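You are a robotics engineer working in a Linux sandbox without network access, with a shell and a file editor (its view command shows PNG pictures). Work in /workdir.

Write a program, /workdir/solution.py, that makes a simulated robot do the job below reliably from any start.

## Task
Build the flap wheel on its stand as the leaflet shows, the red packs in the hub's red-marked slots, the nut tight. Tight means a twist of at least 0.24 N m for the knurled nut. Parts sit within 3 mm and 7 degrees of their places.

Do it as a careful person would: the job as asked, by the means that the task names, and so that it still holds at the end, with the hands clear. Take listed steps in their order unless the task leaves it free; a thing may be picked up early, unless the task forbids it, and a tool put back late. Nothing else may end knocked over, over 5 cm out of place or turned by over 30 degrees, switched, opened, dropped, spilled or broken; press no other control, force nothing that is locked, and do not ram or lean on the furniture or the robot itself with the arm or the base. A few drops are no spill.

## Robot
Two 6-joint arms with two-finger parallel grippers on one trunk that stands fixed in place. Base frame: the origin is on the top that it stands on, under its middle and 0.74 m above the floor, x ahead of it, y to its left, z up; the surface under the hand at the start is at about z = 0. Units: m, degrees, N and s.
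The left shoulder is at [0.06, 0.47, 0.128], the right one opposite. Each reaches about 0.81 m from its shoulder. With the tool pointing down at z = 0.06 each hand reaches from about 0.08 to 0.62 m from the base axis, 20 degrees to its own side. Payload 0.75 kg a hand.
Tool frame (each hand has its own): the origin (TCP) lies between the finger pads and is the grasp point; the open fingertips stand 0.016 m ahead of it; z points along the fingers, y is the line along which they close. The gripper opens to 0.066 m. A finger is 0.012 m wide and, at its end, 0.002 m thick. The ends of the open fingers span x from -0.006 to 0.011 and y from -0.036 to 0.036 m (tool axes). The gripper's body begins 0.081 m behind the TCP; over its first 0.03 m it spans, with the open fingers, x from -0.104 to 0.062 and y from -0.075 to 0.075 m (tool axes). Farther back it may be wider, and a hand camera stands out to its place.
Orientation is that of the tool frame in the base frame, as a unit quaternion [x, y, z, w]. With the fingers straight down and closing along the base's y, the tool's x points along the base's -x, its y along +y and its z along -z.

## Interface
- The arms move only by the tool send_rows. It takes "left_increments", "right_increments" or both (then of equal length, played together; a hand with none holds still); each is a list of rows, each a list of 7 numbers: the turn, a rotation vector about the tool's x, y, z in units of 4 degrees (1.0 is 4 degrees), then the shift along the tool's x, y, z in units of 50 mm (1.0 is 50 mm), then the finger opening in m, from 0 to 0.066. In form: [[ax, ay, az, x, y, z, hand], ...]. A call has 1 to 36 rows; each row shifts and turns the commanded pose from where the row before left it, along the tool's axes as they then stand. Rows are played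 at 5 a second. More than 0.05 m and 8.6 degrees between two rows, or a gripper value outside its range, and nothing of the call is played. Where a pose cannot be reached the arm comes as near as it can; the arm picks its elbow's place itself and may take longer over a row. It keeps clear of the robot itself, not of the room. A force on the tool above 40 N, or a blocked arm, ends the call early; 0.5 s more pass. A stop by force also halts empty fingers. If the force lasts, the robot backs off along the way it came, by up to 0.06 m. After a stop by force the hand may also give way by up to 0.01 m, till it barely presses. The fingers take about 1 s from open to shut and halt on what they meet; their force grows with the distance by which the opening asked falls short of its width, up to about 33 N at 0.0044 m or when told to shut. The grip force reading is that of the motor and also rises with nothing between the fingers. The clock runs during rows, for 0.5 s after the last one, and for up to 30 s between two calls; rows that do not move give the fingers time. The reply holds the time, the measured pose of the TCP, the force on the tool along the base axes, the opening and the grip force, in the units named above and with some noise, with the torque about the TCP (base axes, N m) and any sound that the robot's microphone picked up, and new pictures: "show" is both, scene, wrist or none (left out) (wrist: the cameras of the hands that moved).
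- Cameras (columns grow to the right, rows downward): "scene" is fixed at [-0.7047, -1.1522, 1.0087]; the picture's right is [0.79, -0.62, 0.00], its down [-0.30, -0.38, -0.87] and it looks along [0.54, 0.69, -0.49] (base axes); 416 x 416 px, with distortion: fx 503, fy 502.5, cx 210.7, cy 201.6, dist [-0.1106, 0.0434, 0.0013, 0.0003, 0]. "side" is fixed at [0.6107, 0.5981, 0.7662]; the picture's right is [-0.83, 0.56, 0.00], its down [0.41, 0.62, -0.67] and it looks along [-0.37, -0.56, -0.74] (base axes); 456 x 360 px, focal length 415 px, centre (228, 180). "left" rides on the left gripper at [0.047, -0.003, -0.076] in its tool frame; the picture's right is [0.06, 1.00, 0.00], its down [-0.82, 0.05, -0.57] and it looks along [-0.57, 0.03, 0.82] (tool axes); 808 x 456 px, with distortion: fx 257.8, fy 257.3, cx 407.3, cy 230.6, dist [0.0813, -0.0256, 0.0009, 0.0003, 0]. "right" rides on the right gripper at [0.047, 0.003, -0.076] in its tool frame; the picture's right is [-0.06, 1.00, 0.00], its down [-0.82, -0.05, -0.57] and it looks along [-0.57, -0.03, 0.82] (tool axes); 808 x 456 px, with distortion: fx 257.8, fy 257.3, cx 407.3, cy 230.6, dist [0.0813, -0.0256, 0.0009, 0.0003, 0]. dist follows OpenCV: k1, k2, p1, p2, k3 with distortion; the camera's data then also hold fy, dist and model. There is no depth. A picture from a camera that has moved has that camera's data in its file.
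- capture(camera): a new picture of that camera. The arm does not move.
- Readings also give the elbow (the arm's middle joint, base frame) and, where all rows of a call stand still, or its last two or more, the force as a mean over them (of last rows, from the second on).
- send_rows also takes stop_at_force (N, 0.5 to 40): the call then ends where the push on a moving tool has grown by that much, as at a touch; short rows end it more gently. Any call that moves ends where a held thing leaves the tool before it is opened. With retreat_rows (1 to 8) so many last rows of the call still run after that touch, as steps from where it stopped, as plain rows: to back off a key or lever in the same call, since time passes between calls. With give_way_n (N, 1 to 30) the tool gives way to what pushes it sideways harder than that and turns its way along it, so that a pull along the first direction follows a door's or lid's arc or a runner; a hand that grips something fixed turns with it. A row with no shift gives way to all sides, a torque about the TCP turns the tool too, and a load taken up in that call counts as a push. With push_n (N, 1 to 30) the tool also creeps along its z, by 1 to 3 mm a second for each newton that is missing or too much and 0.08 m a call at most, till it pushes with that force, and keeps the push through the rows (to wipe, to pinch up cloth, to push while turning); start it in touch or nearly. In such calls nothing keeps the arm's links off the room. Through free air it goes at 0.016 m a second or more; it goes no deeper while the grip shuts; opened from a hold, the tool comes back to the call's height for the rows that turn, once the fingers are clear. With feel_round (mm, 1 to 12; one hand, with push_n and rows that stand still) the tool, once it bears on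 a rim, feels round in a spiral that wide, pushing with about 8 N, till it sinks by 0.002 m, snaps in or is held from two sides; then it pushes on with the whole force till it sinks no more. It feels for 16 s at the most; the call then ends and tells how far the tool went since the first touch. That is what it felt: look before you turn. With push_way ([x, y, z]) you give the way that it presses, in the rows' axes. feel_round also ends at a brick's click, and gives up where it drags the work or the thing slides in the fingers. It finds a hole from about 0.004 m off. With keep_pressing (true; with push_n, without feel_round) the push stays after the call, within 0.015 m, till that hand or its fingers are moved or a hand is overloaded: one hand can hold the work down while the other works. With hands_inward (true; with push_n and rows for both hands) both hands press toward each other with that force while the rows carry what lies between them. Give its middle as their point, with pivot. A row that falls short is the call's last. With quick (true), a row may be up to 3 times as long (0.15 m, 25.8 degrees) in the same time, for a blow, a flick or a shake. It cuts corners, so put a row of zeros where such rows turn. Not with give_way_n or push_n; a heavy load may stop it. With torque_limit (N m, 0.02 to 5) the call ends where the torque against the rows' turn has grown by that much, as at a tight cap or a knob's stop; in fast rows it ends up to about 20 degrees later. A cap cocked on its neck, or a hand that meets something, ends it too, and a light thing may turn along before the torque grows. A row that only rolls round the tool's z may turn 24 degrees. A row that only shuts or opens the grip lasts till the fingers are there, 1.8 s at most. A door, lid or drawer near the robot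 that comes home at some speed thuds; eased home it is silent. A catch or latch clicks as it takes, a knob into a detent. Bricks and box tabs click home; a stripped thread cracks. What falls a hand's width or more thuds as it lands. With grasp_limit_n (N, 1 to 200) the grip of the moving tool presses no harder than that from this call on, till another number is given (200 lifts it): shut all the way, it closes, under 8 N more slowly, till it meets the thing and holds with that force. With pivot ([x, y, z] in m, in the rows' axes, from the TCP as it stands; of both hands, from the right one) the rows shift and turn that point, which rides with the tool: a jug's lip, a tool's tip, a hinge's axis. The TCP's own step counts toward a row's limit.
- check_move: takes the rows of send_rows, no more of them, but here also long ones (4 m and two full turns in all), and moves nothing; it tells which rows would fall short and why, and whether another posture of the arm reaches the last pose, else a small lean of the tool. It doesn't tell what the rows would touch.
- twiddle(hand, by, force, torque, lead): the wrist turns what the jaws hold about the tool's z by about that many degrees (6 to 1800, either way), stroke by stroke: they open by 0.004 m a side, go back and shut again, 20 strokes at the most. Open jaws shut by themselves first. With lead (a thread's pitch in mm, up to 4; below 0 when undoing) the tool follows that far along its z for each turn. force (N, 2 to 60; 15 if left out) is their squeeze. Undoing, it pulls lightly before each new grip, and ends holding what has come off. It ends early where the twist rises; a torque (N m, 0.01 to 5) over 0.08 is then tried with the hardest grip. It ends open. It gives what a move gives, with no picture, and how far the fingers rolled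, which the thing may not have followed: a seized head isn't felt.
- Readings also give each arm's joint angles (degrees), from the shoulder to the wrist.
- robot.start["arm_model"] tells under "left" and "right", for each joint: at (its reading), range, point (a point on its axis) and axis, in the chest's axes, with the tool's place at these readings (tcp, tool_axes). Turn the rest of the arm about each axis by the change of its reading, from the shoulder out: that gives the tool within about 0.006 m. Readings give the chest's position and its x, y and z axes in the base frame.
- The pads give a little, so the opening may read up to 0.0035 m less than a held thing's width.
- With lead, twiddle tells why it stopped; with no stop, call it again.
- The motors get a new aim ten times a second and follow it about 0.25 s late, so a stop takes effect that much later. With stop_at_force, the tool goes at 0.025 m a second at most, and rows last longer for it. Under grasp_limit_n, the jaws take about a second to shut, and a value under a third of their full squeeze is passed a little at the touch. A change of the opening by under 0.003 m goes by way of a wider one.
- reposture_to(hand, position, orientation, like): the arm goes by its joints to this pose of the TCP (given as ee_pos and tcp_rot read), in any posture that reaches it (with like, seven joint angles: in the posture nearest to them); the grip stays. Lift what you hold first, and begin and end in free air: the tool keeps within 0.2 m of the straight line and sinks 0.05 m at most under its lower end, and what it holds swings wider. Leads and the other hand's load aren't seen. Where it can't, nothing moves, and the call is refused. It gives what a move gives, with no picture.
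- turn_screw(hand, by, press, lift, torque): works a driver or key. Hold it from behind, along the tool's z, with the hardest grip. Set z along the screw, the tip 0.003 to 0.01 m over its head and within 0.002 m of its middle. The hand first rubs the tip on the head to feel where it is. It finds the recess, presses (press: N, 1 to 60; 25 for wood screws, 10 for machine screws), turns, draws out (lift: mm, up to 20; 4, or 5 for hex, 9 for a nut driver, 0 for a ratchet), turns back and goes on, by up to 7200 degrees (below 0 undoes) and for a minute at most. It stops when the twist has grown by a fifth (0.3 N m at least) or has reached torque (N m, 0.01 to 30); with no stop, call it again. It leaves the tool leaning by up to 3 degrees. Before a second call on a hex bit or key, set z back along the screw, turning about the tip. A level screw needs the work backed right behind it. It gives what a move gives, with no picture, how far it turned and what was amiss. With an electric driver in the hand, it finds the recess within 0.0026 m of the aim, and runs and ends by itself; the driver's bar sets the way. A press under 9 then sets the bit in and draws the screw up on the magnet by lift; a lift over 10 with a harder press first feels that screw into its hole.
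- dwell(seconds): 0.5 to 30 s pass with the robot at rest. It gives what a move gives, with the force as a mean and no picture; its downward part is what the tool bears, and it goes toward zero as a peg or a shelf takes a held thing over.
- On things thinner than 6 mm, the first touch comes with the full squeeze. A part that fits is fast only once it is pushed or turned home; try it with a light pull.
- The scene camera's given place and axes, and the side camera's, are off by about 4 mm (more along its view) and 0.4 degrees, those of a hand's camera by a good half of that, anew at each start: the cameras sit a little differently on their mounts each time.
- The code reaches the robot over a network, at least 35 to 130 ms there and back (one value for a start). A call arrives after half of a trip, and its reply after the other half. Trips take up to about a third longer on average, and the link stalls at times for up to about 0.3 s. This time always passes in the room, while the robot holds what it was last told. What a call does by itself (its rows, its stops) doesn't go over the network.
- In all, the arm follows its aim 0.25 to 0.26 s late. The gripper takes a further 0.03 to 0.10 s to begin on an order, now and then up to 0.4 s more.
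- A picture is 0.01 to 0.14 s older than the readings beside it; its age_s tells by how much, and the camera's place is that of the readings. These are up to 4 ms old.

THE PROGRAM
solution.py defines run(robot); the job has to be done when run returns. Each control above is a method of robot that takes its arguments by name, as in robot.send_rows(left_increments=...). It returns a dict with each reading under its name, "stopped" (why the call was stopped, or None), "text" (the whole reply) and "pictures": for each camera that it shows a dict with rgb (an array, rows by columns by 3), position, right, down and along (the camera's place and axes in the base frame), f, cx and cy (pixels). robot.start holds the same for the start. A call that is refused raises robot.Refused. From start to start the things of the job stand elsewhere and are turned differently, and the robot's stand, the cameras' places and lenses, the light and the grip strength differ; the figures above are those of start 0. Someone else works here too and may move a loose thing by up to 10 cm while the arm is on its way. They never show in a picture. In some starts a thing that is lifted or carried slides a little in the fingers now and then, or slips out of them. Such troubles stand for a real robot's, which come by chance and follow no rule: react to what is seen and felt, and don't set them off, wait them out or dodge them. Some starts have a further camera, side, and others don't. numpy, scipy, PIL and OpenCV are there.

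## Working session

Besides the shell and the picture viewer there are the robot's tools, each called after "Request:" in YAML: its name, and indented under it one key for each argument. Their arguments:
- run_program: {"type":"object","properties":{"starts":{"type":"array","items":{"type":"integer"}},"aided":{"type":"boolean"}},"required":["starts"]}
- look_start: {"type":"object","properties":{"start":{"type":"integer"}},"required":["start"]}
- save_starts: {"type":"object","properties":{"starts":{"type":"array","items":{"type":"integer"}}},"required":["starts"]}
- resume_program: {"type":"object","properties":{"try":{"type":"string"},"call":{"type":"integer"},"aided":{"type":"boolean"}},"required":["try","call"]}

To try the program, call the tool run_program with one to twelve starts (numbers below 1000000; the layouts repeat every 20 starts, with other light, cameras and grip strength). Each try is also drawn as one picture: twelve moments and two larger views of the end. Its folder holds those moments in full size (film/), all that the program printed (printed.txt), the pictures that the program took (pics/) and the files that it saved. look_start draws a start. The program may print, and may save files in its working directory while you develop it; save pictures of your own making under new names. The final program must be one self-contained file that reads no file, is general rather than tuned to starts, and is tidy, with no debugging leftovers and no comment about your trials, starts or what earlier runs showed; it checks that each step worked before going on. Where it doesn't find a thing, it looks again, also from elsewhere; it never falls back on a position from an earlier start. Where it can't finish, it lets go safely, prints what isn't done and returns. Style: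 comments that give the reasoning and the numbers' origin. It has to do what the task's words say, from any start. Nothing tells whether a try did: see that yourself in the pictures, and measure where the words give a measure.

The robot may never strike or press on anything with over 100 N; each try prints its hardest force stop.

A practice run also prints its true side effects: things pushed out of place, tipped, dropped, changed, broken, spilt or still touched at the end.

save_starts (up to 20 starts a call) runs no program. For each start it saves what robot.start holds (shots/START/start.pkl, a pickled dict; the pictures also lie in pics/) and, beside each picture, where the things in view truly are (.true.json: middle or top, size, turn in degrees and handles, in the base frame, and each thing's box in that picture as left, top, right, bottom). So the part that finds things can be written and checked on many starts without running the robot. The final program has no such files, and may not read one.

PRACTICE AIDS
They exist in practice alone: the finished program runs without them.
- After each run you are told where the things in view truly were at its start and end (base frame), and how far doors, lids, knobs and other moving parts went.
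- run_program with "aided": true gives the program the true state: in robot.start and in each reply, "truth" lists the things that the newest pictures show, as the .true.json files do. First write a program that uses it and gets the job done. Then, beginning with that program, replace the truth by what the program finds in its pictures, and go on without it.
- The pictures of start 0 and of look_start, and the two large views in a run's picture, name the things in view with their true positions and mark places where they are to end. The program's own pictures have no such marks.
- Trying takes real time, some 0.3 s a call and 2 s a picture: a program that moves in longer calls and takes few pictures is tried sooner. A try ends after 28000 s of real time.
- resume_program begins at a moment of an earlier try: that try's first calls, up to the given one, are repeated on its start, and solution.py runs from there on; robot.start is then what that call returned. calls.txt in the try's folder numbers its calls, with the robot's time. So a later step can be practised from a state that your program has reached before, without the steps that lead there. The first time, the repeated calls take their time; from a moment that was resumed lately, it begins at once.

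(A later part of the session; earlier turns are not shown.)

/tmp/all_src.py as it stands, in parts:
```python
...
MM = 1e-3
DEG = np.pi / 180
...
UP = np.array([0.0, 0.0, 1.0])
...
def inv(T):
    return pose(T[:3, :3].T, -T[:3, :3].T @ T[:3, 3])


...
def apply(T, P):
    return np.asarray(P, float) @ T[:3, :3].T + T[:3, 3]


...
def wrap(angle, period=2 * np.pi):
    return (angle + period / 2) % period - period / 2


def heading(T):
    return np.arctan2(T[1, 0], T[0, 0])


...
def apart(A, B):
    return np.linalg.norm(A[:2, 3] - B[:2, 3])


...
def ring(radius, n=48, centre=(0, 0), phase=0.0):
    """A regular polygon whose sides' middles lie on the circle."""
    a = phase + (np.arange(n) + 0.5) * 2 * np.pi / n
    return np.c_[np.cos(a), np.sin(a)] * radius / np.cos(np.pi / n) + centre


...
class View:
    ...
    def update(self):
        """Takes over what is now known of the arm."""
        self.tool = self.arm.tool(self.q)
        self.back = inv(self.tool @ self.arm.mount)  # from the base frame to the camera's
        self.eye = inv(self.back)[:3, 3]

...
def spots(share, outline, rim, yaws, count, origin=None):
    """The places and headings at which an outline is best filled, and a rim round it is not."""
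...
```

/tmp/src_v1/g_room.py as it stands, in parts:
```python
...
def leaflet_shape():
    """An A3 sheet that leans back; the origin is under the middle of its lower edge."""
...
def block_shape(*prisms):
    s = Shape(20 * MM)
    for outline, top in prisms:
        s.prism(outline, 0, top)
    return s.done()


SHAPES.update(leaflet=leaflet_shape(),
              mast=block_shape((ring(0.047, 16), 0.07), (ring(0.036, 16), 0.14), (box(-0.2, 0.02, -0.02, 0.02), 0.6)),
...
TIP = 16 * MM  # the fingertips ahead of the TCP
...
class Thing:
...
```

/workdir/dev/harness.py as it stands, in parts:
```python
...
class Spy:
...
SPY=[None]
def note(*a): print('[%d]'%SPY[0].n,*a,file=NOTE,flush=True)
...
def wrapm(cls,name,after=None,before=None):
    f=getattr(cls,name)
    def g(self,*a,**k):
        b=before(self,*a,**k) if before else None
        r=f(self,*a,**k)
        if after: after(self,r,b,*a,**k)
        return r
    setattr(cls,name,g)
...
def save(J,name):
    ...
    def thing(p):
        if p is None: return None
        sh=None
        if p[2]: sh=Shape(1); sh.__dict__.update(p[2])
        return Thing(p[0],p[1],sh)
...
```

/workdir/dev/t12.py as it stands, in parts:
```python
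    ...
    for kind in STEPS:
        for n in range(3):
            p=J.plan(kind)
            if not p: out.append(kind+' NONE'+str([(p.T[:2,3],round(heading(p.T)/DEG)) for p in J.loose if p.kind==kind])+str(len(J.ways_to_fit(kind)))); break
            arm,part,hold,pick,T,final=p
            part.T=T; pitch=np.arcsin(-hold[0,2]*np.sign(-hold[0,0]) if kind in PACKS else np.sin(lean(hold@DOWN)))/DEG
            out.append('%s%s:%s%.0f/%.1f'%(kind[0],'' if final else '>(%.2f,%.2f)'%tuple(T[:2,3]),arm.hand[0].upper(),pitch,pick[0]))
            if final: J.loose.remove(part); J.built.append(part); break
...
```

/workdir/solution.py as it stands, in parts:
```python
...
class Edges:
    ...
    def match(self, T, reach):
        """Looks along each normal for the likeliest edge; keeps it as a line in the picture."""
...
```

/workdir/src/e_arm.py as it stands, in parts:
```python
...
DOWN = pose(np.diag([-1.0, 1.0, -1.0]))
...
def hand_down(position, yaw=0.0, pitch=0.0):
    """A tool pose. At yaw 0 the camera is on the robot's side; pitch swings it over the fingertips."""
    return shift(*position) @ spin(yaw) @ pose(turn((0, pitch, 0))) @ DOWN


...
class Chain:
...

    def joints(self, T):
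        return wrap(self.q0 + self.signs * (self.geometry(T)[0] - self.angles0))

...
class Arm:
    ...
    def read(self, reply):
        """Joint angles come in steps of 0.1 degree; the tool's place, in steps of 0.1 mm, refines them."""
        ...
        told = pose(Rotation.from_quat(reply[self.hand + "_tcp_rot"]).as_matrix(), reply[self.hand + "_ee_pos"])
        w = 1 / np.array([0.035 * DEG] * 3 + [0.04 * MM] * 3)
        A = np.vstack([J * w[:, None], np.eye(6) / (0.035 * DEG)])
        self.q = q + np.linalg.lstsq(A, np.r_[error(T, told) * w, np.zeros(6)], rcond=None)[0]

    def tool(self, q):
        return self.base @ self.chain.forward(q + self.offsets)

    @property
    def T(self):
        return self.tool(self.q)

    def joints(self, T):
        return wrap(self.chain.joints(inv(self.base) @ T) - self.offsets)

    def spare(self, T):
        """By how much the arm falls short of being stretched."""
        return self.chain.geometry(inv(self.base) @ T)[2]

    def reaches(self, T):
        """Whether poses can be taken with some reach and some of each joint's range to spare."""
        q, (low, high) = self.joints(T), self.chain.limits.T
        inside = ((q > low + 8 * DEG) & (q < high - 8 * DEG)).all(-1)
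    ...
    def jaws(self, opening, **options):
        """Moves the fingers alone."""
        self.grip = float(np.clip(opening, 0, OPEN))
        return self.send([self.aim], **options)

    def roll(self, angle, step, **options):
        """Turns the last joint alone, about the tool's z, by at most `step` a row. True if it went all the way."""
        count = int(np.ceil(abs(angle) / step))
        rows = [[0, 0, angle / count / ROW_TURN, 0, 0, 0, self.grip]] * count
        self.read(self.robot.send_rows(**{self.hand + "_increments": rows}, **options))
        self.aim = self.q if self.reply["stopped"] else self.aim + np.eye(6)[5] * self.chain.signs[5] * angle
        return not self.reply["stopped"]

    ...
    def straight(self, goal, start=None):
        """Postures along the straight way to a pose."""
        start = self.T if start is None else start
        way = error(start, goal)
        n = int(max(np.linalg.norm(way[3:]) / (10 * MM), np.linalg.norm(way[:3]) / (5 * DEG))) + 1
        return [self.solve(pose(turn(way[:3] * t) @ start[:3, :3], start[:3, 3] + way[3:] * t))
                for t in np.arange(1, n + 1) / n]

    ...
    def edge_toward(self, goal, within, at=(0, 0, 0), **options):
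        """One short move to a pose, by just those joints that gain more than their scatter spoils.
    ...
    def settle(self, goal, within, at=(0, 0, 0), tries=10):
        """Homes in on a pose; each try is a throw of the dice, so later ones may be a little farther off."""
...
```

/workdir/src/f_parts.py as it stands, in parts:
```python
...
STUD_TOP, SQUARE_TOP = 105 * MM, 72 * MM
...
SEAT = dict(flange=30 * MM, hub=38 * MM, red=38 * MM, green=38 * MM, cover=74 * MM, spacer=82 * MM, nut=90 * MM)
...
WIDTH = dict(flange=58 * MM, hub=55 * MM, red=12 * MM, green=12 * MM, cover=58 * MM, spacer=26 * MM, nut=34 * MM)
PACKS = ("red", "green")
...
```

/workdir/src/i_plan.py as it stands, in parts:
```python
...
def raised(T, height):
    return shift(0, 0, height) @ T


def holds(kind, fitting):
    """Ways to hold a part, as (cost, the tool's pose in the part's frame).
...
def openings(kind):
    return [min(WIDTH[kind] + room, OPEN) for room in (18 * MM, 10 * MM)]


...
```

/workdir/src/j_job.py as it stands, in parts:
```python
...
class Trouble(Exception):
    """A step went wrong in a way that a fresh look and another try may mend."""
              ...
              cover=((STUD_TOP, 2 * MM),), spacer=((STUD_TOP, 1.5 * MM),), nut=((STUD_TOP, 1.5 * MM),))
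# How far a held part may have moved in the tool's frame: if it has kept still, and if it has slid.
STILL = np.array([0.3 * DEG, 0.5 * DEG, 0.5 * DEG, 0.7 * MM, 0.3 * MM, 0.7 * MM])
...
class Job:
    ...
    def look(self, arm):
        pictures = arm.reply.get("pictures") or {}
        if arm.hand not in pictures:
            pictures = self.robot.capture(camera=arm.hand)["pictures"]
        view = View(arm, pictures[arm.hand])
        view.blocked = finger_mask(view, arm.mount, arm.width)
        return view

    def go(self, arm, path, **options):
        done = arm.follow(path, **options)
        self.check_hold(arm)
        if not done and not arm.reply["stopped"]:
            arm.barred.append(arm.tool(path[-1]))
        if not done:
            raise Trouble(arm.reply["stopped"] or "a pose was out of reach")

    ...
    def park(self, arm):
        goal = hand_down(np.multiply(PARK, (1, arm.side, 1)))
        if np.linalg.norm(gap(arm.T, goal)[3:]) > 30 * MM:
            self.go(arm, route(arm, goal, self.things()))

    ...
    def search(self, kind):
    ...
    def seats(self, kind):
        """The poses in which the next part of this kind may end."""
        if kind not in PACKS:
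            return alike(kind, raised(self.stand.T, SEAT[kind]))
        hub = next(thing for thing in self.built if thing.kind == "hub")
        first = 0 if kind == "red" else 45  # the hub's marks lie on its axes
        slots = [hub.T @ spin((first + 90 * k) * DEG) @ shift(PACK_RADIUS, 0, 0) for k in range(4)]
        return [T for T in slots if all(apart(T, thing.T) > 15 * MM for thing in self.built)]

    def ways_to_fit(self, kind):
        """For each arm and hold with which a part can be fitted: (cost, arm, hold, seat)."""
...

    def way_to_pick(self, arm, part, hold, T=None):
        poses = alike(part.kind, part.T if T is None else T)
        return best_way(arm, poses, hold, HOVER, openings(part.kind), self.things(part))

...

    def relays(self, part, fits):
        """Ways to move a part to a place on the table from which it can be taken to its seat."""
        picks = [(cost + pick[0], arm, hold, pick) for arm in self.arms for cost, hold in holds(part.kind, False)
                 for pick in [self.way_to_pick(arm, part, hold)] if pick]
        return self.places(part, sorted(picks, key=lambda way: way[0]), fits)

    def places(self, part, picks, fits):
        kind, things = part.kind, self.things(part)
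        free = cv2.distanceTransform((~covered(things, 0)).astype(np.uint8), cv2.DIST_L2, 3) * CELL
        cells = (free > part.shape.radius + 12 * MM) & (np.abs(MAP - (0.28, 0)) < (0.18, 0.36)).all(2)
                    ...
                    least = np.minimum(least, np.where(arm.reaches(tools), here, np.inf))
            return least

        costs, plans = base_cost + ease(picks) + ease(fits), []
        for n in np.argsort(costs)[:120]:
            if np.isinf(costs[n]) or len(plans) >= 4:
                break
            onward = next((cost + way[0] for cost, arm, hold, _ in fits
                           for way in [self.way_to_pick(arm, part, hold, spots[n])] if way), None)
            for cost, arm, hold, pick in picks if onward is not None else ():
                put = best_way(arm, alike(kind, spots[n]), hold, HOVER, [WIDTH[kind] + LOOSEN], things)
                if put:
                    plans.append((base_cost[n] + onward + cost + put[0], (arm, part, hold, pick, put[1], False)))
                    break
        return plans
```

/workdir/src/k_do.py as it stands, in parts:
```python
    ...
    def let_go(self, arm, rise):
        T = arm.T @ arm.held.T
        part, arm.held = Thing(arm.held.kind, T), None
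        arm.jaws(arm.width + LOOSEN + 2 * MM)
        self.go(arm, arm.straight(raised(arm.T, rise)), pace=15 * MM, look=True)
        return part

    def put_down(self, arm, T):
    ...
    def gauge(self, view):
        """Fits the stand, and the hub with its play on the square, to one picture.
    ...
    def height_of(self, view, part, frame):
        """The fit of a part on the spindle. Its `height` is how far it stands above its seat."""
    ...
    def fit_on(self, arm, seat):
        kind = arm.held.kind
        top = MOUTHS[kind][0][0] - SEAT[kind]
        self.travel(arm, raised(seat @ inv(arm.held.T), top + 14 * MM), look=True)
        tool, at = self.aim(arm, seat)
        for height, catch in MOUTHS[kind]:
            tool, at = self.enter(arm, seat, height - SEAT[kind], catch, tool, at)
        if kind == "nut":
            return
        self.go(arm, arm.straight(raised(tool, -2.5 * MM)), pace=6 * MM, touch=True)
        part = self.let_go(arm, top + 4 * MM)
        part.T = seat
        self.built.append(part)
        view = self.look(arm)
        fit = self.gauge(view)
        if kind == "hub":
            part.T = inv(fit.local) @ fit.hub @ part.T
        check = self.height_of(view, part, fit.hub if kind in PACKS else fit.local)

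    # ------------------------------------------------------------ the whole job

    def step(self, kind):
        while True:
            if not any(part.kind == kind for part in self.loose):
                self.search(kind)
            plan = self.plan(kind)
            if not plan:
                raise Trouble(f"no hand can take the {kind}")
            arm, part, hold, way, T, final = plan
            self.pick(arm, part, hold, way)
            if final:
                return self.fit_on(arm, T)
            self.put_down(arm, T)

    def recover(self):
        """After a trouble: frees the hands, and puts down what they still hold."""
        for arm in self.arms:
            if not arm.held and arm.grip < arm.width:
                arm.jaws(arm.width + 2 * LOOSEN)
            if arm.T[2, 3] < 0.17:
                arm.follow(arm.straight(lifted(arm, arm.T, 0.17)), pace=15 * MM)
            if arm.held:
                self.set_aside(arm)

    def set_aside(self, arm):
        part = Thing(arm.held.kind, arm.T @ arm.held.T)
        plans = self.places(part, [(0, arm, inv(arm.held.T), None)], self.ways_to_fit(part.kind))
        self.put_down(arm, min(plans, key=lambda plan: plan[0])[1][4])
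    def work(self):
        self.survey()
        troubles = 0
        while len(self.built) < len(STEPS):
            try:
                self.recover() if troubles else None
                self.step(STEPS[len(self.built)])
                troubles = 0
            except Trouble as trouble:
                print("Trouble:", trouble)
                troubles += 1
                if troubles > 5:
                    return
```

```bash
cd /workdir
python3 - <<'EOF'
def sub(f,a,b,n=1):
    s=open(f).read(); assert s.count(a)>=1,(f,a); open(f,'w').write(s.replace(a,b,n))
f='src/k_do.py'
s=open(f).read()
a=s.index("        if kind == \"nut\":\n            return\n"); 
s=s[:a]+'''        if kind == "nut":
            return self.tighten(arm, seat, tool, at)
        self.go(arm, arm.straight(raised(tool, -2.5 * MM)), pace=6 * MM, touch=True)
        self.let_go(arm, top + 4 * MM)
        self.check_seat(arm, Thing(kind, seat))

    def check_seat(self, arm, part):
        """Counts a part as fitted only if it is seen in its seat."""
        self.built.append(part)
        view = self.look(arm)
        fit = self.gauge(view)
        if part.kind == "hub":
            part.T = inv(fit.local) @ fit.hub @ part.T
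        frame = fit.hub if part.kind in PACKS else fit.local
        fit = self.height_of(view, part, frame)
        if fit.overall < 0.3 or fit.height > 3 * MM:
            self.built.remove(part)
            part.T = inv(frame) @ fit.T
            (self.lost if fit.overall < 0.3 else self.loose).append(part)
            raise Trouble(f"the {part.kind} is not in its seat")

    def tighten(self, arm, seat, tool, at):
        """Runs the nut down in strokes of the wrist, and pulls it tight."""
        arm.edge_toward(raised(tool, 5 * MM), (0.8 * DEG, 0.5 * MM, 1.5 * MM), at, touch=True)  # the thread starts at 8 mm
        middle = apply(tool, at) + UP * (3 * MM + TIP)
        arm.held, tight = None, False
        for _ in range(12):  # 8 mm at a pitch of 1.25 mm are 8 strokes
            tight = not arm.roll(min(STROKE - arm.wrist_turn, 2 * STROKE), 8 * DEG, torque_limit=0.25) and self.pull(arm)
            arm.jaws(WIDTH["nut"] + 16 * MM)
            if tight:
                break
            arm.roll(-STROKE - arm.wrist_turn, 23 * DEG)
            arm.settle(hand_down(middle, heading(arm.T @ DOWN)), (1 * DEG, 1 * MM, 2 * MM), tries=4)
            arm.jaws(0)
            if arm.width < WIDTH["nut"] - 5 * MM:
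                break
        self.go(arm, arm.straight(raised(arm.T, 25 * MM)), pace=15 * MM, look=True)
        nut = Thing("nut", seat)
        self.check_seat(arm, nut)
        if not tight:
            raise Trouble("the nut does not get tight")

    def pull(self, arm):
        """Turns on in small steps. True once the twist is well over what is asked."""
        for _ in range(6):
            arm.roll(3 * DEG, 1 * DEG)
            twist = arm.reply[arm.hand + "_ft_torque"][2]
            if twist > TIGHT + 0.2:
                break
        return twist > TIGHT + 0.1  # the joint's friction is up to 0.1 N m of the reading

    # ------------------------------------------------------------ the whole job

    def step(self, kind):
        for _ in range(8):
            if not any(part.kind == kind for part in self.loose):
                self.search(kind)
            plan = self.clear_way() or self.plan(kind)
            if not plan:
                break
            arm, part, hold, way, T, final = plan
            self.pick(arm, part, hold, way)
            if final:
                return self.fit_on(arm, T)
            self.put_down(arm, T)
        raise Trouble(f"no hand can take the {kind}")
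'''+s[s.index("\n    def recover(self):"):]
s=s.replace('''                if troubles > 5:
                    return
''','''                if troubles > 5:
                    break
        for arm in self.arms:
            self.park(arm)
''')
open(f,'w').write(s)
sub('src/e_arm.py','''    def joints(self, T):
        return wrap(self.chain.joints(''','''    @property
    def wrist_turn(self):
        """The last joint's angle, counted about the tool's z."""
        return self.chain.signs[5] * self.q[5]

    def joints(self, T):
        return wrap(self.chain.joints(''')
f='src/j_job.py'
sub(f,"# How far a held part may have moved","STROKE = 140 * DEG  # the wrist turns the nut from so far on one side to so far on the other\nTIGHT = 0.24  # N m\n# How far a held part may have moved")
sub(f,'''        hub = next(thing for thing in self.built if thing.kind == "hub")
''','''        hub = next((thing.T for thing in self.built if thing.kind == "hub"), raised(self.stand.T, SEAT["hub"]))
''')
sub(f,"slots = [hub.T @ spin","slots = [hub @ spin")
sub(f,'''    def relays(self, part, fits):
        """Ways to move a part to a place on the table from which it can be taken to its seat."""
        picks = [(cost + pick[0], arm, hold, pick) for arm in self.arms for cost, hold in holds(part.kind, False)
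                 for pick in [self.way_to_pick(arm, part, hold)] if pick]
        return self.places(part, sorted(picks, key=lambda way: way[0]), fits)

    def places(self, part, picks, fits):
        kind, things = part.kind, self.things(part)
''','''    def picks(self, part, extra=()):
        """All ways to take a part up, lazily: (cost, arm, hold, pick)."""
        for cost, hold in holds(part.kind, False):
            for arm in self.arms:
                pick = self.way_to_pick(arm, part, hold, extra=extra)
                if pick:
                    yield cost + pick[0], arm, hold, pick

    def wheel(self):
        """The room that the finished wheel takes."""
        return Thing("wheel", self.stand.T)

    def clear_way(self):
        """A move for a part that the growing wheel would shut in."""
        for part in self.loose:
            if apart(part.T, self.stand.T) < 0.16 and not any(self.picks(part, [self.wheel()])):
                plans = self.relays(part, self.ways_to_fit(part.kind))
                if plans:
                    return min(plans, key=lambda plan: plan[0])[1]
        return None

    def relays(self, part, fits):
        """Ways to move a part to a place on the table from which it can be taken to its seat."""
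        return self.places(part, sorted(self.picks(part), key=lambda way: way[0]), fits)

    def places(self, part, picks, fits):
        kind, wheel = part.kind, [self.wheel()]
        things = self.things(part) + wheel
''')
sub(f,'''    def way_to_pick(self, arm, part, hold, T=None):''','''    def way_to_pick(self, arm, part, hold, T=None, extra=()):''')
sub(f,"openings(part.kind), self.things(part))","openings(part.kind), self.things(part) + list(extra))")
sub(f,"[self.way_to_pick(arm, part, hold, spots[n])]","[self.way_to_pick(arm, part, hold, spots[n], wheel)]")
sub('src/g_room.py','''SHAPES.update(leaflet=leaflet_shape(),''','''SHAPES.update(leaflet=leaflet_shape(), wheel=block_shape((ring(0.073, 16), 0.074), (ring(0.029, 16), STUD_TOP)),''')
EOF
cat > dev/run1.py <<'EOF'
T0=time.time()
def a_step(J,r,b,kind):
    save(J,kind); note('done',kind,'%.0f'%(time.time()-T0))
wrapm(Job,'step',a_step)
wrapm(Job,'survey',lambda J,r,b:(save(J,'survey'),note('survey',len(J.loose),'%.0f'%(time.time()-T0))))
wrapm(Job,'recover',None,lambda J:save(J,'trouble'))
wrapm(Job,'pull',lambda J,r,b,arm:note('PULL',r,arm.reply[arm.hand+'_ft_torque']))
def run(robot):
    SPY[0]=robot=Spy(robot)
    try: Job(robot).work()
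    except Exception: traceback.print_exc()
    import resource
    print('time %.0f cpu %.0f rss %d'%(time.time()-T0,time.process_time(),resource.getrusage(0).ru_maxrss/1000))
EOF
python3 - <<'EOF'
s=open('/workdir/dev/t12.py').read()
s=s.replace("p=J.plan(kind)","p=J.clear_way() or J.plan(kind)").replace("for n in range(3)","for n in range(6)").replace("%(kind[0],","%(part.kind[0],").replace("if kind in PACKS else np.sin","if part.kind in PACKS else np.sin")
open('/workdir/dev/t12.py','w').write(s)
EOF
cat dev/sv.py | head -3; grep -n "def truth" -A12 dev/shapes0.py; python3 dev/t12.py 0 1 2 3 4
```

```text
exec(open('/workdir/dev/lib.py').read()); exec('NAME='+open('/workdir/dev/shapes0.py').read().split('NAME=')[1].split('def fingers')[0])
import time
class R: pass
42:def truth(s):
43-    th={}
44-    for f in glob.glob(f'/workdir/shots/{s}/pics/*.true.json'):
45-        for t in json.load(open(f))['things']:
46-            if t['name'] in NAME: th[(t['name'],tuple(t['centre']))]=(NAME[t['name']],shift(t['centre'][0],t['centre'][1],0)@spin(t['yaw']*DEG))
47-    return [th[k] for k in sorted(th)]
48-def fingers(w):
49-    s=Shape(2*MM)
50-    for sg in (-1,1):
51-        m=np.array([1,sg,1]); o=np.array([0,w/2,0])
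52-        A,B,C,O,A2=np.array([(8.24,0,16),(-1.45,0,16),(-17.5,4.41,-28.2),(16.2,18.8,-23.2),(8.24,2.55,16)])*MM
53-        for a,b,n,inw in ((A,B,5,(0,1,-1)),(B,C,24,(1,1,0)),(A2,O,24,(-1,-1,0))):
54-            for t in np.linspace(0.08,0.95,n) if n>5 else np.linspace(.2,.8,n):
0 9s f:L0/0.3 h>(0.15,0.00):R0/0.0 h:L0/0.1 r:L-4/0.3 r:L-4/0.5 r:L-4/0.5 r>(0.11,0.21):L0/0.8 r:L-4/0.1 g:L-4/0.0 g:R4/0.3 g:L-12/1.3 g>(0.15,0.00):R0/0.5 g:L-4/0.1 c:L0/0.0 s:L0/0.5 n>(0.15,-0.03):R0/0.0 n:L0/0.2
1 10s g>(0.11,0.23):L10/2.0 r>(0.11,0.10):L-0/0.5 f:L0/0.0 h>(0.21,-0.06):R0/0.1 h:L0/0.4 r:L-4/0.3 r:L-4/0.3 r:L-4/0.4 r:L-4/0.4 g:L-4/0.3 g:L-4/0.4 g:L20/1.1 g>(0.15,0.01):R-0/0.1 g:L-4/0.2 c:L0/0.0 s>(0.15,-0.03):R20/1.0 s:L0/0.1 n>(0.15,-0.03):R0/0.0 n:L0/0.2
2 22s f:L0/0.0 h:R0/0.1 r:L-4/0.1 r:L-4/0.2 r:R4/0.4 r:L-4/0.6 g:R-4/0.1 g:R-4/0.4 g:L-4/0.9 g:R-12/1.5 c:L0/0.0 s>(0.33,-0.32):R20/0.8 s:R0/0.0 n>(0.33,-0.32):R20/1.0 n:R0/0.0
3 5s r>(0.21,-0.30):R-0/0.6 f:L0/0.0 h:L0/0.1 r:L-4/0.1 r:R-4/0.3 r:L-4/0.4 r:R4/0.8 g:R-4/0.2 g:R-4/0.4 g:R-4/0.5 g:R-4/0.6 c:L0/0.0 s:L0/1.2 n:R0/0.1
4 8s g>(0.43,0.35):L-0/0.2 f:R0/0.0 h:L0/0.1 r:L-4/0.1 r:L-4/0.3 r:L-4/0.1 r>(0.20,-0.23):R30/0.7 r:R-4/0.1 g:R-4/0.3 g:L-4/0.3 g:R-4/0.5 g:L-12/2.8 c:L0/0.1 s:R0/0.0 n:R0/0.3
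```

```bash
cd /workdir; sed -i 's/plan = self.clear_way() or self.plan(kind)/plan = kind in PACKS and self.clear_way() or self.plan(kind)/' src/k_do.py; cat src/*.py dev/harness.py dev/run1.py > solution.py; free -m
cat > dev/sum.py <<'EOF'
import sys,glob,re
for d in sorted(glob.glob('/workdir/runs/%s_start*'%sys.argv[1])):
    L=open(d+'/notes.txt').read().split('\n'); out=[]
    for l in L:
        m=re.match(r'\[(\d+)\] (.*)',l)
        if not m: continue
        n,t=m.groups()
        if t.startswith('SEATED'): w=t.split(); out.append('%s:%s/%s'%(w[1][0],w[2][1:],w[5]))
        elif t.startswith('PUT'): out.append('put-'+t.split()[1][0])
        elif t.startswith(('TROUBLE','review','PULL','survey')): out.append('\n   ['+n+'] '+t[:150]+'\n  ')
    print(d.split('/')[-1],' '.join(out))
EOF
```

```text
               total        used        free      shared  buff/cache   available
Mem:            3984         335        3611          13         259        3649
Swap:              0           0           0
```

Request:
run_program:
  starts: [10,11,12,13,14,15,16,17]

```text
start 10: the program ran to its end; ended at 681 s after 275 calls; force stops 0; side effects: none; picture: runs/019_start10/film.png
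truly, at the start (base frame, m): steel flange middle [0.247, 0.213, 0.004], turned 84.0 degrees; slotted hub middle [0.348, -0.196, 0.018], turned 96.0 degrees; red flap pack middle [0.474, 0.321, 0.018], turned -45.0 degrees; green flap pack middle [0.117, -0.045, 0.018], turned 45.0 degrees; red flap pack middle [0.238, 0.332, 0.018], turned 29.0 degrees; green flap pack middle [0.389, -0.099, 0.018], turned 93.0 degrees; red flap pack middle [0.442, 0.155, 0.018], turned 83.0 degrees; green flap pack middle [0.192, -0.104, 0.018], turned -130.0 degrees; red flap pack middle [0.393, 0.301, 0.018], turned -47.0 degrees; green flap pack middle [0.16, -0.221, 0.018], turned -60.0 degrees; blue cover plate middle [0.411, 0.006, 0.004], turned -152.0 degrees; black spacer middle [0.258, -0.314, 0.004], turned -148.0 degrees; knurled nut middle [0.366, -0.275, 0.009], turned -126.0 degrees; leaflet middle [0.591, -0.055, 0.133], turned -88.0 degrees
truly, at the end (base frame, m): steel flange middle [0.295, -0.011, 0.034], turned 83.0 degrees; slotted hub middle [0.295, -0.01, 0.056], turned 89.0 degrees; red flap pack middle [0.296, 0.034, 0.055], turned 89.0 degrees; green flap pack middle [0.327, 0.02, 0.055], turned 44.0 degrees; red flap pack middle [0.338, -0.01, 0.055], turned -1.0 degrees; green flap pack middle [0.325, -0.041, 0.055], turned -46.0 degrees; red flap pack middle [0.294, -0.053, 0.055], turned -91.0 degrees; green flap pack middle [0.263, -0.04, 0.055], turned -136.0 degrees; red flap pack middle [0.251, -0.009, 0.055], turned 179.0 degrees; green flap pack middle [0.265, 0.022, 0.055], turned 134.0 degrees; blue cover plate middle [0.296, -0.01, 0.078], turned -167.0 degrees; black spacer middle [0.295, -0.01, 0.086], turned -119.0 degrees; knurled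 nut middle [0.295, -0.01, 0.098], turned -121.0 degrees; parts bin middle [0.58, -0.57, 0.063], turned -90.0 degrees; wire brush middle [0.61, 0.47, 0.02], turned -82.0 degrees
time 824 cpu 44 rss 260

start 11: the program ran to its end; ended at 308 s after 88 calls; force stops 0; side effects: none; picture: runs/019_start11/film.png
truly, at the start (base frame, m): steel flange middle [0.339, 0.051, 0.004], turned 15.0 degrees; slotted hub middle [0.326, -0.076, 0.018], turned -27.0 degrees; red flap pack middle [0.186, 0.301, 0.018], turned 58.0 degrees; green flap pack middle [0.207, 0.215, 0.018], turned -32.0 degrees; red flap pack middle [0.123, 0.235, 0.018], turned -22.0 degrees; green flap pack middle [0.242, -0.168, 0.018], turned -147.0 degrees; red flap pack middle [0.329, 0.359, 0.018], turned -122.0 degrees; green flap pack middle [0.34, 0.13, 0.018], turned 124.0 degrees; red flap pack middle [0.07, 0.33, 0.018], turned 44.0 degrees; green flap pack middle [0.099, -0.192, 0.018], turned -27.0 degrees; blue cover plate middle [0.303, 0.253, 0.004], turned 2.0 degrees; black spacer middle [-0.015, -0.088, 0.004], turned 21.0 degrees; knurled nut middle [0.082, 0.097, 0.009], turned 89.0 degrees; parts bin middle [0.53, -0.47, 0.063], turned -90.0 degrees; wire brush middle [0.56, 0.57, 0.02], turned -82.0 degrees
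truly, at the end (base frame, m): steel flange middle [0.246, 0.09, 0.034], turned -74.0 degrees; slotted hub middle [0.132, -0.059, 0.018], turned -1.0 degrees; red flap pack middle [0.186, 0.301, 0.018], turned 58.0 degrees; green flap pack middle [0.207, 0.215, 0.018], turned -32.0 degrees; red flap pack middle [0.123, 0.235, 0.018], turned -22.0 degrees; green flap pack middle [0.242, -0.168, 0.018], turned -147.0 degrees; red flap pack middle [0.329, 0.359, 0.018], turned -122.0 degrees; green flap pack middle [0.34, 0.13, 0.018], turned 124.0 degrees; red flap pack middle [0.07, 0.33, 0.018], turned 44.0 degrees; green flap pack middle [0.099, -0.192, 0.018], turned -27.0 degrees; blue cover plate middle [0.303, 0.253, 0.004], turned 2.0 degrees; black spacer middle [-0.015, -0.088, 0.004], turned 21.0 degrees; knurled nut middle [0.082, 0.097, 0.009], turned 89.0 degrees; parts bin middle [0.53, -0.47, 0.063], turned -90.0 degrees; wire brush middle [0.56, 0.57, 0.02], turned -82.0 degrees
Trouble: the hub is not where it was
Trouble: the hub is not where it was
Trouble: the hub is not where it was
Trouble: the hub is not where it was
Trouble: the hub is not where it was
Trouble: the hub is not where it was
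time 334 cpu 30 rss 260

start 12: the program ran to its end; ended at 756 s after 313 calls; force stops 0; side effects: none; picture: runs/019_start12/film.png
truly, at the start (base frame, m): steel flange middle [0.384, -0.065, 0.004], turned -134.0 degrees; slotted hub middle [0.423, -0.369, 0.018], turned -164.0 degrees; red flap pack middle [0.177, 0.238, 0.018], turned -14.0 degrees; green flap pack middle [0.179, 0.061, 0.018], turned 46.0 degrees; red flap pack middle [0.368, 0.257, 0.018], turned 175.0 degrees; green flap pack middle [0.323, -0.201, 0.018], turned 122.0 degrees; red flap pack middle [0.302, 0.121, 0.018], turned 115.0 degrees; green flap pack middle [0.179, -0.01, 0.018], turned -80.0 degrees; red flap pack middle [0.313, 0.323, 0.018], turned 115.0 degrees; green flap pack middle [0.151, -0.203, 0.018], turned -5.0 degrees; blue cover plate middle [0.409, 0.157, 0.004], turned -104.0 degrees; black spacer middle [0.402, 0.059, 0.004], turned 94.0 degrees; knurled nut middle [0.02, -0.187, 0.009], turned -124.0 degrees; leaflet middle [0.573, -0.044, 0.133], turned -87.0 degrees
truly, at the end (base frame, m): steel flange middle [0.295, -0.01, 0.034], turned -75.0 degrees; slotted hub middle [0.295, -0.01, 0.056], turned -90.0 degrees; red flap pack middle [0.251, -0.011, 0.055], turned -180.0 degrees; green flap pack middle [0.325, 0.021, 0.055], turned 45.0 degrees; red flap pack middle [0.338, -0.01, 0.055], turned 0.0 degrees; green flap pack middle [0.264, 0.021, 0.055], turned 135.0 degrees; red flap pack middle [0.295, -0.054, 0.055], turned -90.0 degrees; green flap pack middle [0.265, -0.042, 0.055], turned -135.0 degrees; red flap pack middle [0.294, 0.033, 0.055], turned 90.0 degrees; green flap pack middle [0.326, -0.041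, 0.055], turned -45.0 degrees; blue cover plate middle [0.295, -0.01, 0.078], turned -75.0 degrees; black spacer middle [0.295, -0.01, 0.086], turned -173.0 degrees; knurled nut middle [0.295, -0.01, 0.098], turned -171.0 degrees; parts bin middle [0.58, -0.57, 0.063], turned -90.0 degrees; wire brush middle [0.61, 0.47, 0.02], turned -82.0 degrees
time 895 cpu 42 rss 260

start 13: the program ran to its end; ended at 774 s after 313 calls; force stops 0; side effects: none; picture: runs/019_start13/film.png
truly, at the start (base frame, m): steel flange middle [0.386, 0.201, 0.004], turned 6.0 degrees; slotted hub middle [0.19, -0.202, 0.018], turned 137.0 degrees; red flap pack middle [0.211, 0.391, 0.018], turned 64.0 degrees; green flap pack middle [0.11, -0.306, 0.018], turned 113.0 degrees; red flap pack middle [0.178, 0.154, 0.018], turned 76.0 degrees; green flap pack middle [0.396, -0.268, 0.018], turned 114.0 degrees; red flap pack middle [0.432, 0.089, 0.018], turned -30.0 degrees; green flap pack middle [0.231, -0.312, 0.018], turned 149.0 degrees; red flap pack middle [0.327, 0.38, 0.018], turned 58.0 degrees; green flap pack middle [0.272, -0.152, 0.018], turned -62.0 degrees; blue cover plate middle [0.049, 0.206, 0.004], turned 95.0 degrees; black spacer middle [0.205, -0.008, 0.004], turned -168.0 degrees; knurled nut middle [0.129, 0.017, 0.009], turned 10.0 degrees; leaflet middle [0.592, 0.073, 0.133], turned -85.0 degrees
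truly, at the end (base frame, m): steel flange middle [0.295, 0.04, 0.034], turned -8.0 degrees; slotted hub middle [0.295, 0.04, 0.056], turned 180.0 degrees; red flap pack middle [0.295, 0.084, 0.055], turned 90.0 degrees; green flap pack middle [0.264, 0.01, 0.055], turned -135.0 degrees; red flap pack middle [0.252, 0.04, 0.055], turned 180.0 degrees; green flap pack middle [0.326, 0.009, 0.055], turned -45.0 degrees; red flap pack middle [0.339, 0.04, 0.055], turned 0.0 degrees; green flap pack middle [0.265, 0.071, 0.055], turned 135.0 degrees; red flap pack middle [0.295, -0.003, 0.055], turned -90.0 degrees; green flap pack middle [0.326, 0.071, 0.055], turned 45.0 degrees; blue cover plate middle [0.295, 0.04, 0.078], turned 137.0 degrees; black spacer middle [0.295, 0.039, 0.086], turned -82.0 degrees; knurled nut middle [0.295, 0.04, 0.098], turned -45.0 degrees; parts bin middle [0.58, -0.52, 0.063], turned -90.0 degrees; wire brush middle [0.61, 0.52, 0.02], turned -82.0 degrees
time 891 cpu 41 rss 260

start 14: the program ran to its end; ended at 499 s after 136 calls; force stops 0; side effects: none; picture: runs/019_start14/film.png
truly, at the start (base frame, m): steel flange middle [0.148, 0.149, 0.004], turned -127.0 degrees; slotted hub middle [0.219, -0.138, 0.018], turned -155.0 degrees; red flap pack middle [0.298, 0.348, 0.018], turned 89.0 degrees; green flap pack middle [0.17, -0.076, 0.018], turned 180.0 degrees; red flap pack middle [0.385, 0.101, 0.018], turned 104.0 degrees; green flap pack middle [0.14, -0.212, 0.018], turned 94.0 degrees; red flap pack middle [0.065, 0.259, 0.018], turned -80.0 degrees; green flap pack middle [0.334, -0.311, 0.018], turned -3.0 degrees; red flap pack middle [0.414, 0.275, 0.018], turned -40.0 degrees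; green flap pack middle [0.39, -0.159, 0.018], turned 109.0 degrees; blue cover plate middle [0.334, 0.224, 0.004], turned -171.0 degrees; black spacer middle [0.248, -0.214, 0.004], turned -27.0 degrees; knurled nut middle [0.254, -0.336, 0.009], turned -92.0 degrees; leaflet middle [0.584, -0.015, 0.133], turned -97.0 degrees
truly, at the end (base frame, m): steel flange middle [0.295, -0.011, 0.034], turned -126.0 degrees; slotted hub middle [0.278, -0.138, 0.018], turned -152.0 degrees; red flap pack middle [0.298, 0.348, 0.018], turned 89.0 degrees; green flap pack middle [0.17, -0.076, 0.018], turned 180.0 degrees; red flap pack middle [0.385, 0.101, 0.018], turned 104.0 degrees; green flap pack middle [0.14, -0.212, 0.018], turned 94.0 degrees; red flap pack middle [0.065, 0.259, 0.018], turned -80.0 degrees; green flap pack middle [0.334, -0.311, 0.018], turned -3.0 degrees; red flap pack middle [0.414, 0.275, 0.018], turned -40.0 degrees; green flap pack middle [0.39, -0.159, 0.018], turned 109.0 degrees; blue cover plate middle [0.334, 0.224, 0.004], turned -171.0 degrees; black spacer middle [0.248, -0.214, 0.004], turned -27.0 degrees; knurled nut middle [0.254, -0.336, 0.009], turned -92.0 degrees; wire brush middle [0.61, 0.47, 0.02], turned -82.0 degrees; parts bin middle [0.58, -0.57, 0.063], turned -90.0 degrees
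Trouble: the hub is not where it was
Trouble: the hub is nowhere to be seen
Trouble: the hub is nowhere to be seen
Trouble: the hub is nowhere to be seen
Trouble: the hub is nowhere to be seen
Trouble: the hub is nowhere to be seen
time 521 cpu 33 rss 260

start 15: the program ran to its end; ended at 913 s after 357 calls; force stops 0; side effects: none; picture: runs/019_start15/film.png
truly, at the start (base frame, m): steel flange middle [0.222, 0.247, 0.004], turned -33.0 degrees; slotted hub middle [0.337, -0.372, 0.018], turned -60.0 degrees; red flap pack middle [0.209, 0.121, 0.018], turned 115.0 degrees; green flap pack middle [0.056, -0.231, 0.018], turned 88.0 degrees; red flap pack middle [0.359, 0.352, 0.018], turned -159.0 degrees; green flap pack middle [0.216, -0.195, 0.018], turned -117.0 degrees; red flap pack middle [0.359, 0.244, 0.018], turned -91.0 degrees; green flap pack middle [0.319, 0.031, 0.018], turned 115.0 degrees; red flap pack middle [0.018, 0.228, 0.018], turned -179.0 degrees; green flap pack middle [0.116, -0.061, 0.018], turned -5.0 degrees; blue cover plate middle [0.038, 0.123, 0.004], turned 120.0 degrees; black spacer middle [0.301, -0.056, 0.004], turned 115.0 degrees; knurled nut middle [0.158, -0.125, 0.009], turned -73.0 degrees; leaflet middle [0.495, -0.087, 0.133], turned -89.0 degrees; wire brush middle [0.51, 0.47, 0.02], turned -82.0 degrees
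truly, at the end (base frame, m): steel flange middle [0.196, -0.01, 0.034], turned -47.0 degrees; slotted hub middle [0.195, -0.01, 0.056], turned 1.0 degrees; red flap pack middle [0.194, 0.034, 0.055], turned 91.0 degrees; green flap pack middle [0.225, 0.021, 0.055], turned 46.0 degrees; red flap pack middle [0.151, -0.011, 0.055], turned -179.0 degrees; green flap pack middle [0.165, -0.041, 0.055], turned -134.0 degrees; red flap pack middle [0.196, -0.053, 0.055], turned -89.0 degrees; green flap pack middle [0.227, -0.04, 0.055], turned -44.0 degrees; red flap pack middle [0.238, -0.009, 0.055], turned 1.0 degrees; green flap pack middle [0.163, 0.02, 0.055], turned 136.0 degrees; blue cover plate middle [0.195, -0.01, 0.078], turned -160.0 degrees; knurled nut middle [0.195, -0.01, 0.098], turned -80.0 degrees; wire brush middle [0.51, 0.47, 0.02], turned -82.0 degrees; parts bin middle [0.48, -0.57, 0.063], turned -90.0 degrees; leaflet middle [0.495, -0.087, 0.133], turned -89.0 degrees
Trouble: the hub has slipped out of the fingers
Trouble: the hub has slipped out of the fingers
Trouble: the nut is not where it was
Trouble: the nut is not where it was
time 1001 cpu 50 rss 260

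start 16: the program ran to its end; ended at 675 s after 250 calls; force stops 0; side effects: none; picture: runs/019_start16/film.png
truly, at the start (base frame, m): steel flange middle [0.208, 0.311, 0.004], turned 62.0 degrees; slotted hub middle [0.297, -0.294, 0.018], turned 117.0 degrees; red flap pack middle [0.212, -0.111, 0.018], turned 30.0 degrees; green flap pack middle [0.399, 0.036, 0.018], turned -139.0 degrees; red flap pack middle [0.048, 0.198, 0.018], turned -58.0 degrees; green flap pack middle [0.158, -0.313, 0.018], turned -100.0 degrees; red flap pack middle [0.297, 0.167, 0.018], turned 82.0 degrees; green flap pack middle [0.089, -0.213, 0.018], turned 25.0 degrees; red flap pack middle [0.116, 0.063, 0.018], turned -49.0 degrees; green flap pack middle [0.119, -0.143, 0.018], turned -2.0 degrees; blue cover plate middle [0.288, -0.122, 0.004], turned 91.0 degrees; black spacer middle [0.348, -0.053, 0.004], turned 170.0 degrees; knurled nut middle [0.17, 0.138, 0.009], turned -57.0 degrees; wire brush middle [0.56, 0.52, 0.02], turned -82.0 degrees; leaflet middle [0.552, -0.028, 0.133], turned -92.0 degrees
truly, at the end (base frame, m): steel flange middle [0.245, 0.039, 0.034], turned 30.0 degrees; slotted hub middle [0.245, 0.04, 0.056], turned 180.0 degrees; red flap pack middle [0.202, 0.041, 0.055], turned 180.0 degrees; green flap pack middle [0.276, 0.009, 0.055], turned -45.0 degrees; red flap pack middle [0.246, 0.084, 0.055], turned 90.0 degrees; green flap pack middle [0.277, 0.071, 0.055], turned 45.0 degrees; red flap pack middle [0.245, -0.003, 0.055], turned -90.0 degrees; green flap pack middle [0.215, 0.01, 0.055], turned -135.0 degrees; red flap pack middle [0.289, 0.04, 0.055], turned 0.0 degrees; green flap pack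 middle [0.215, 0.072, 0.055], turned 135.0 degrees; blue cover plate middle [0.246, 0.04, 0.078], turned 83.0 degrees; black spacer middle [0.246, 0.041, 0.086], turned -161.0 degrees; knurled nut middle [0.245, 0.04, 0.098], turned -76.0 degrees; parts bin middle [0.53, -0.52, 0.063], turned -90.0 degrees; wire brush middle [0.56, 0.52, 0.02], turned -82.0 degrees
Trouble: the cover is not where it was
time 780 cpu 44 rss 260

start 17: the program ran to its end; ended at 843 s after 326 calls; force stops 0; side effects: none; picture: runs/019_start17/film.png
truly, at the start (base frame, m): steel flange middle [0.23, 0.242, 0.004], turned -98.0 degrees; slotted hub middle [0.159, -0.049, 0.018], turned 109.0 degrees; red flap pack middle [0.055, 0.189, 0.018], turned 136.0 degrees; green flap pack middle [0.073, 0.057, 0.018], turned -103.0 degrees; red flap pack middle [0.302, 0.311, 0.018], turned 124.0 degrees; green flap pack middle [0.346, -0.05, 0.018], turned -133.0 degrees; red flap pack middle [0.102, 0.323, 0.018], turned -53.0 degrees; green flap pack middle [0.322, 0.053, 0.018], turned 51.0 degrees; red flap pack middle [0.159, 0.226, 0.018], turned 97.0 degrees; green flap pack middle [0.19, -0.184, 0.018], turned 102.0 degrees; blue cover plate middle [0.32, 0.179, 0.004], turned 107.0 degrees; black spacer middle [0.314, -0.124, 0.004], turned -29.0 degrees; knurled nut middle [0.132, 0.102, 0.009], turned -29.0 degrees; parts bin middle [0.53, -0.52, 0.063], turned -90.0 degrees; wire brush middle [0.56, 0.52, 0.02], turned -82.0 degrees
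truly, at the end (base frame, m): steel flange middle [0.245, 0.039, 0.034], turned -158.0 degrees; slotted hub middle [0.245, 0.04, 0.056], turned 91.0 degrees; red flap pack middle [0.246, -0.003, 0.055], turned -89.0 degrees; green flap pack middle [0.214, 0.071, 0.055], turned 136.0 degrees; red flap pack middle [0.201, 0.039, 0.055], turned -179.0 degrees; green flap pack middle [0.275, 0.072, 0.055], turned 46.0 degrees; red flap pack middle [0.288, 0.041, 0.055], turned 1.0 degrees; green flap pack middle [0.276, 0.01, 0.055], turned -44.0 degrees; red flap pack middle [0.244, 0.084, 0.055], turned 91.0 degrees; green flap pack middle [0.214, 0.009, 0.055], turned -134.0 degrees; blue cover plate middle [0.245, 0.039, 0.078], turned 120.0 degrees; black spacer middle [0.245, 0.039, 0.086], turned -142.0 degrees; knurled nut middle [0.245, 0.04, 0.098], turned -73.0 degrees; parts bin middle [0.53, -0.52, 0.063], turned -90.0 degrees; wire brush middle [0.56, 0.52, 0.02], turned -82.0 degrees
Trouble: the hub is not where it was
Trouble: the spacer does not go on
time 974 cpu 51 rss 260
```

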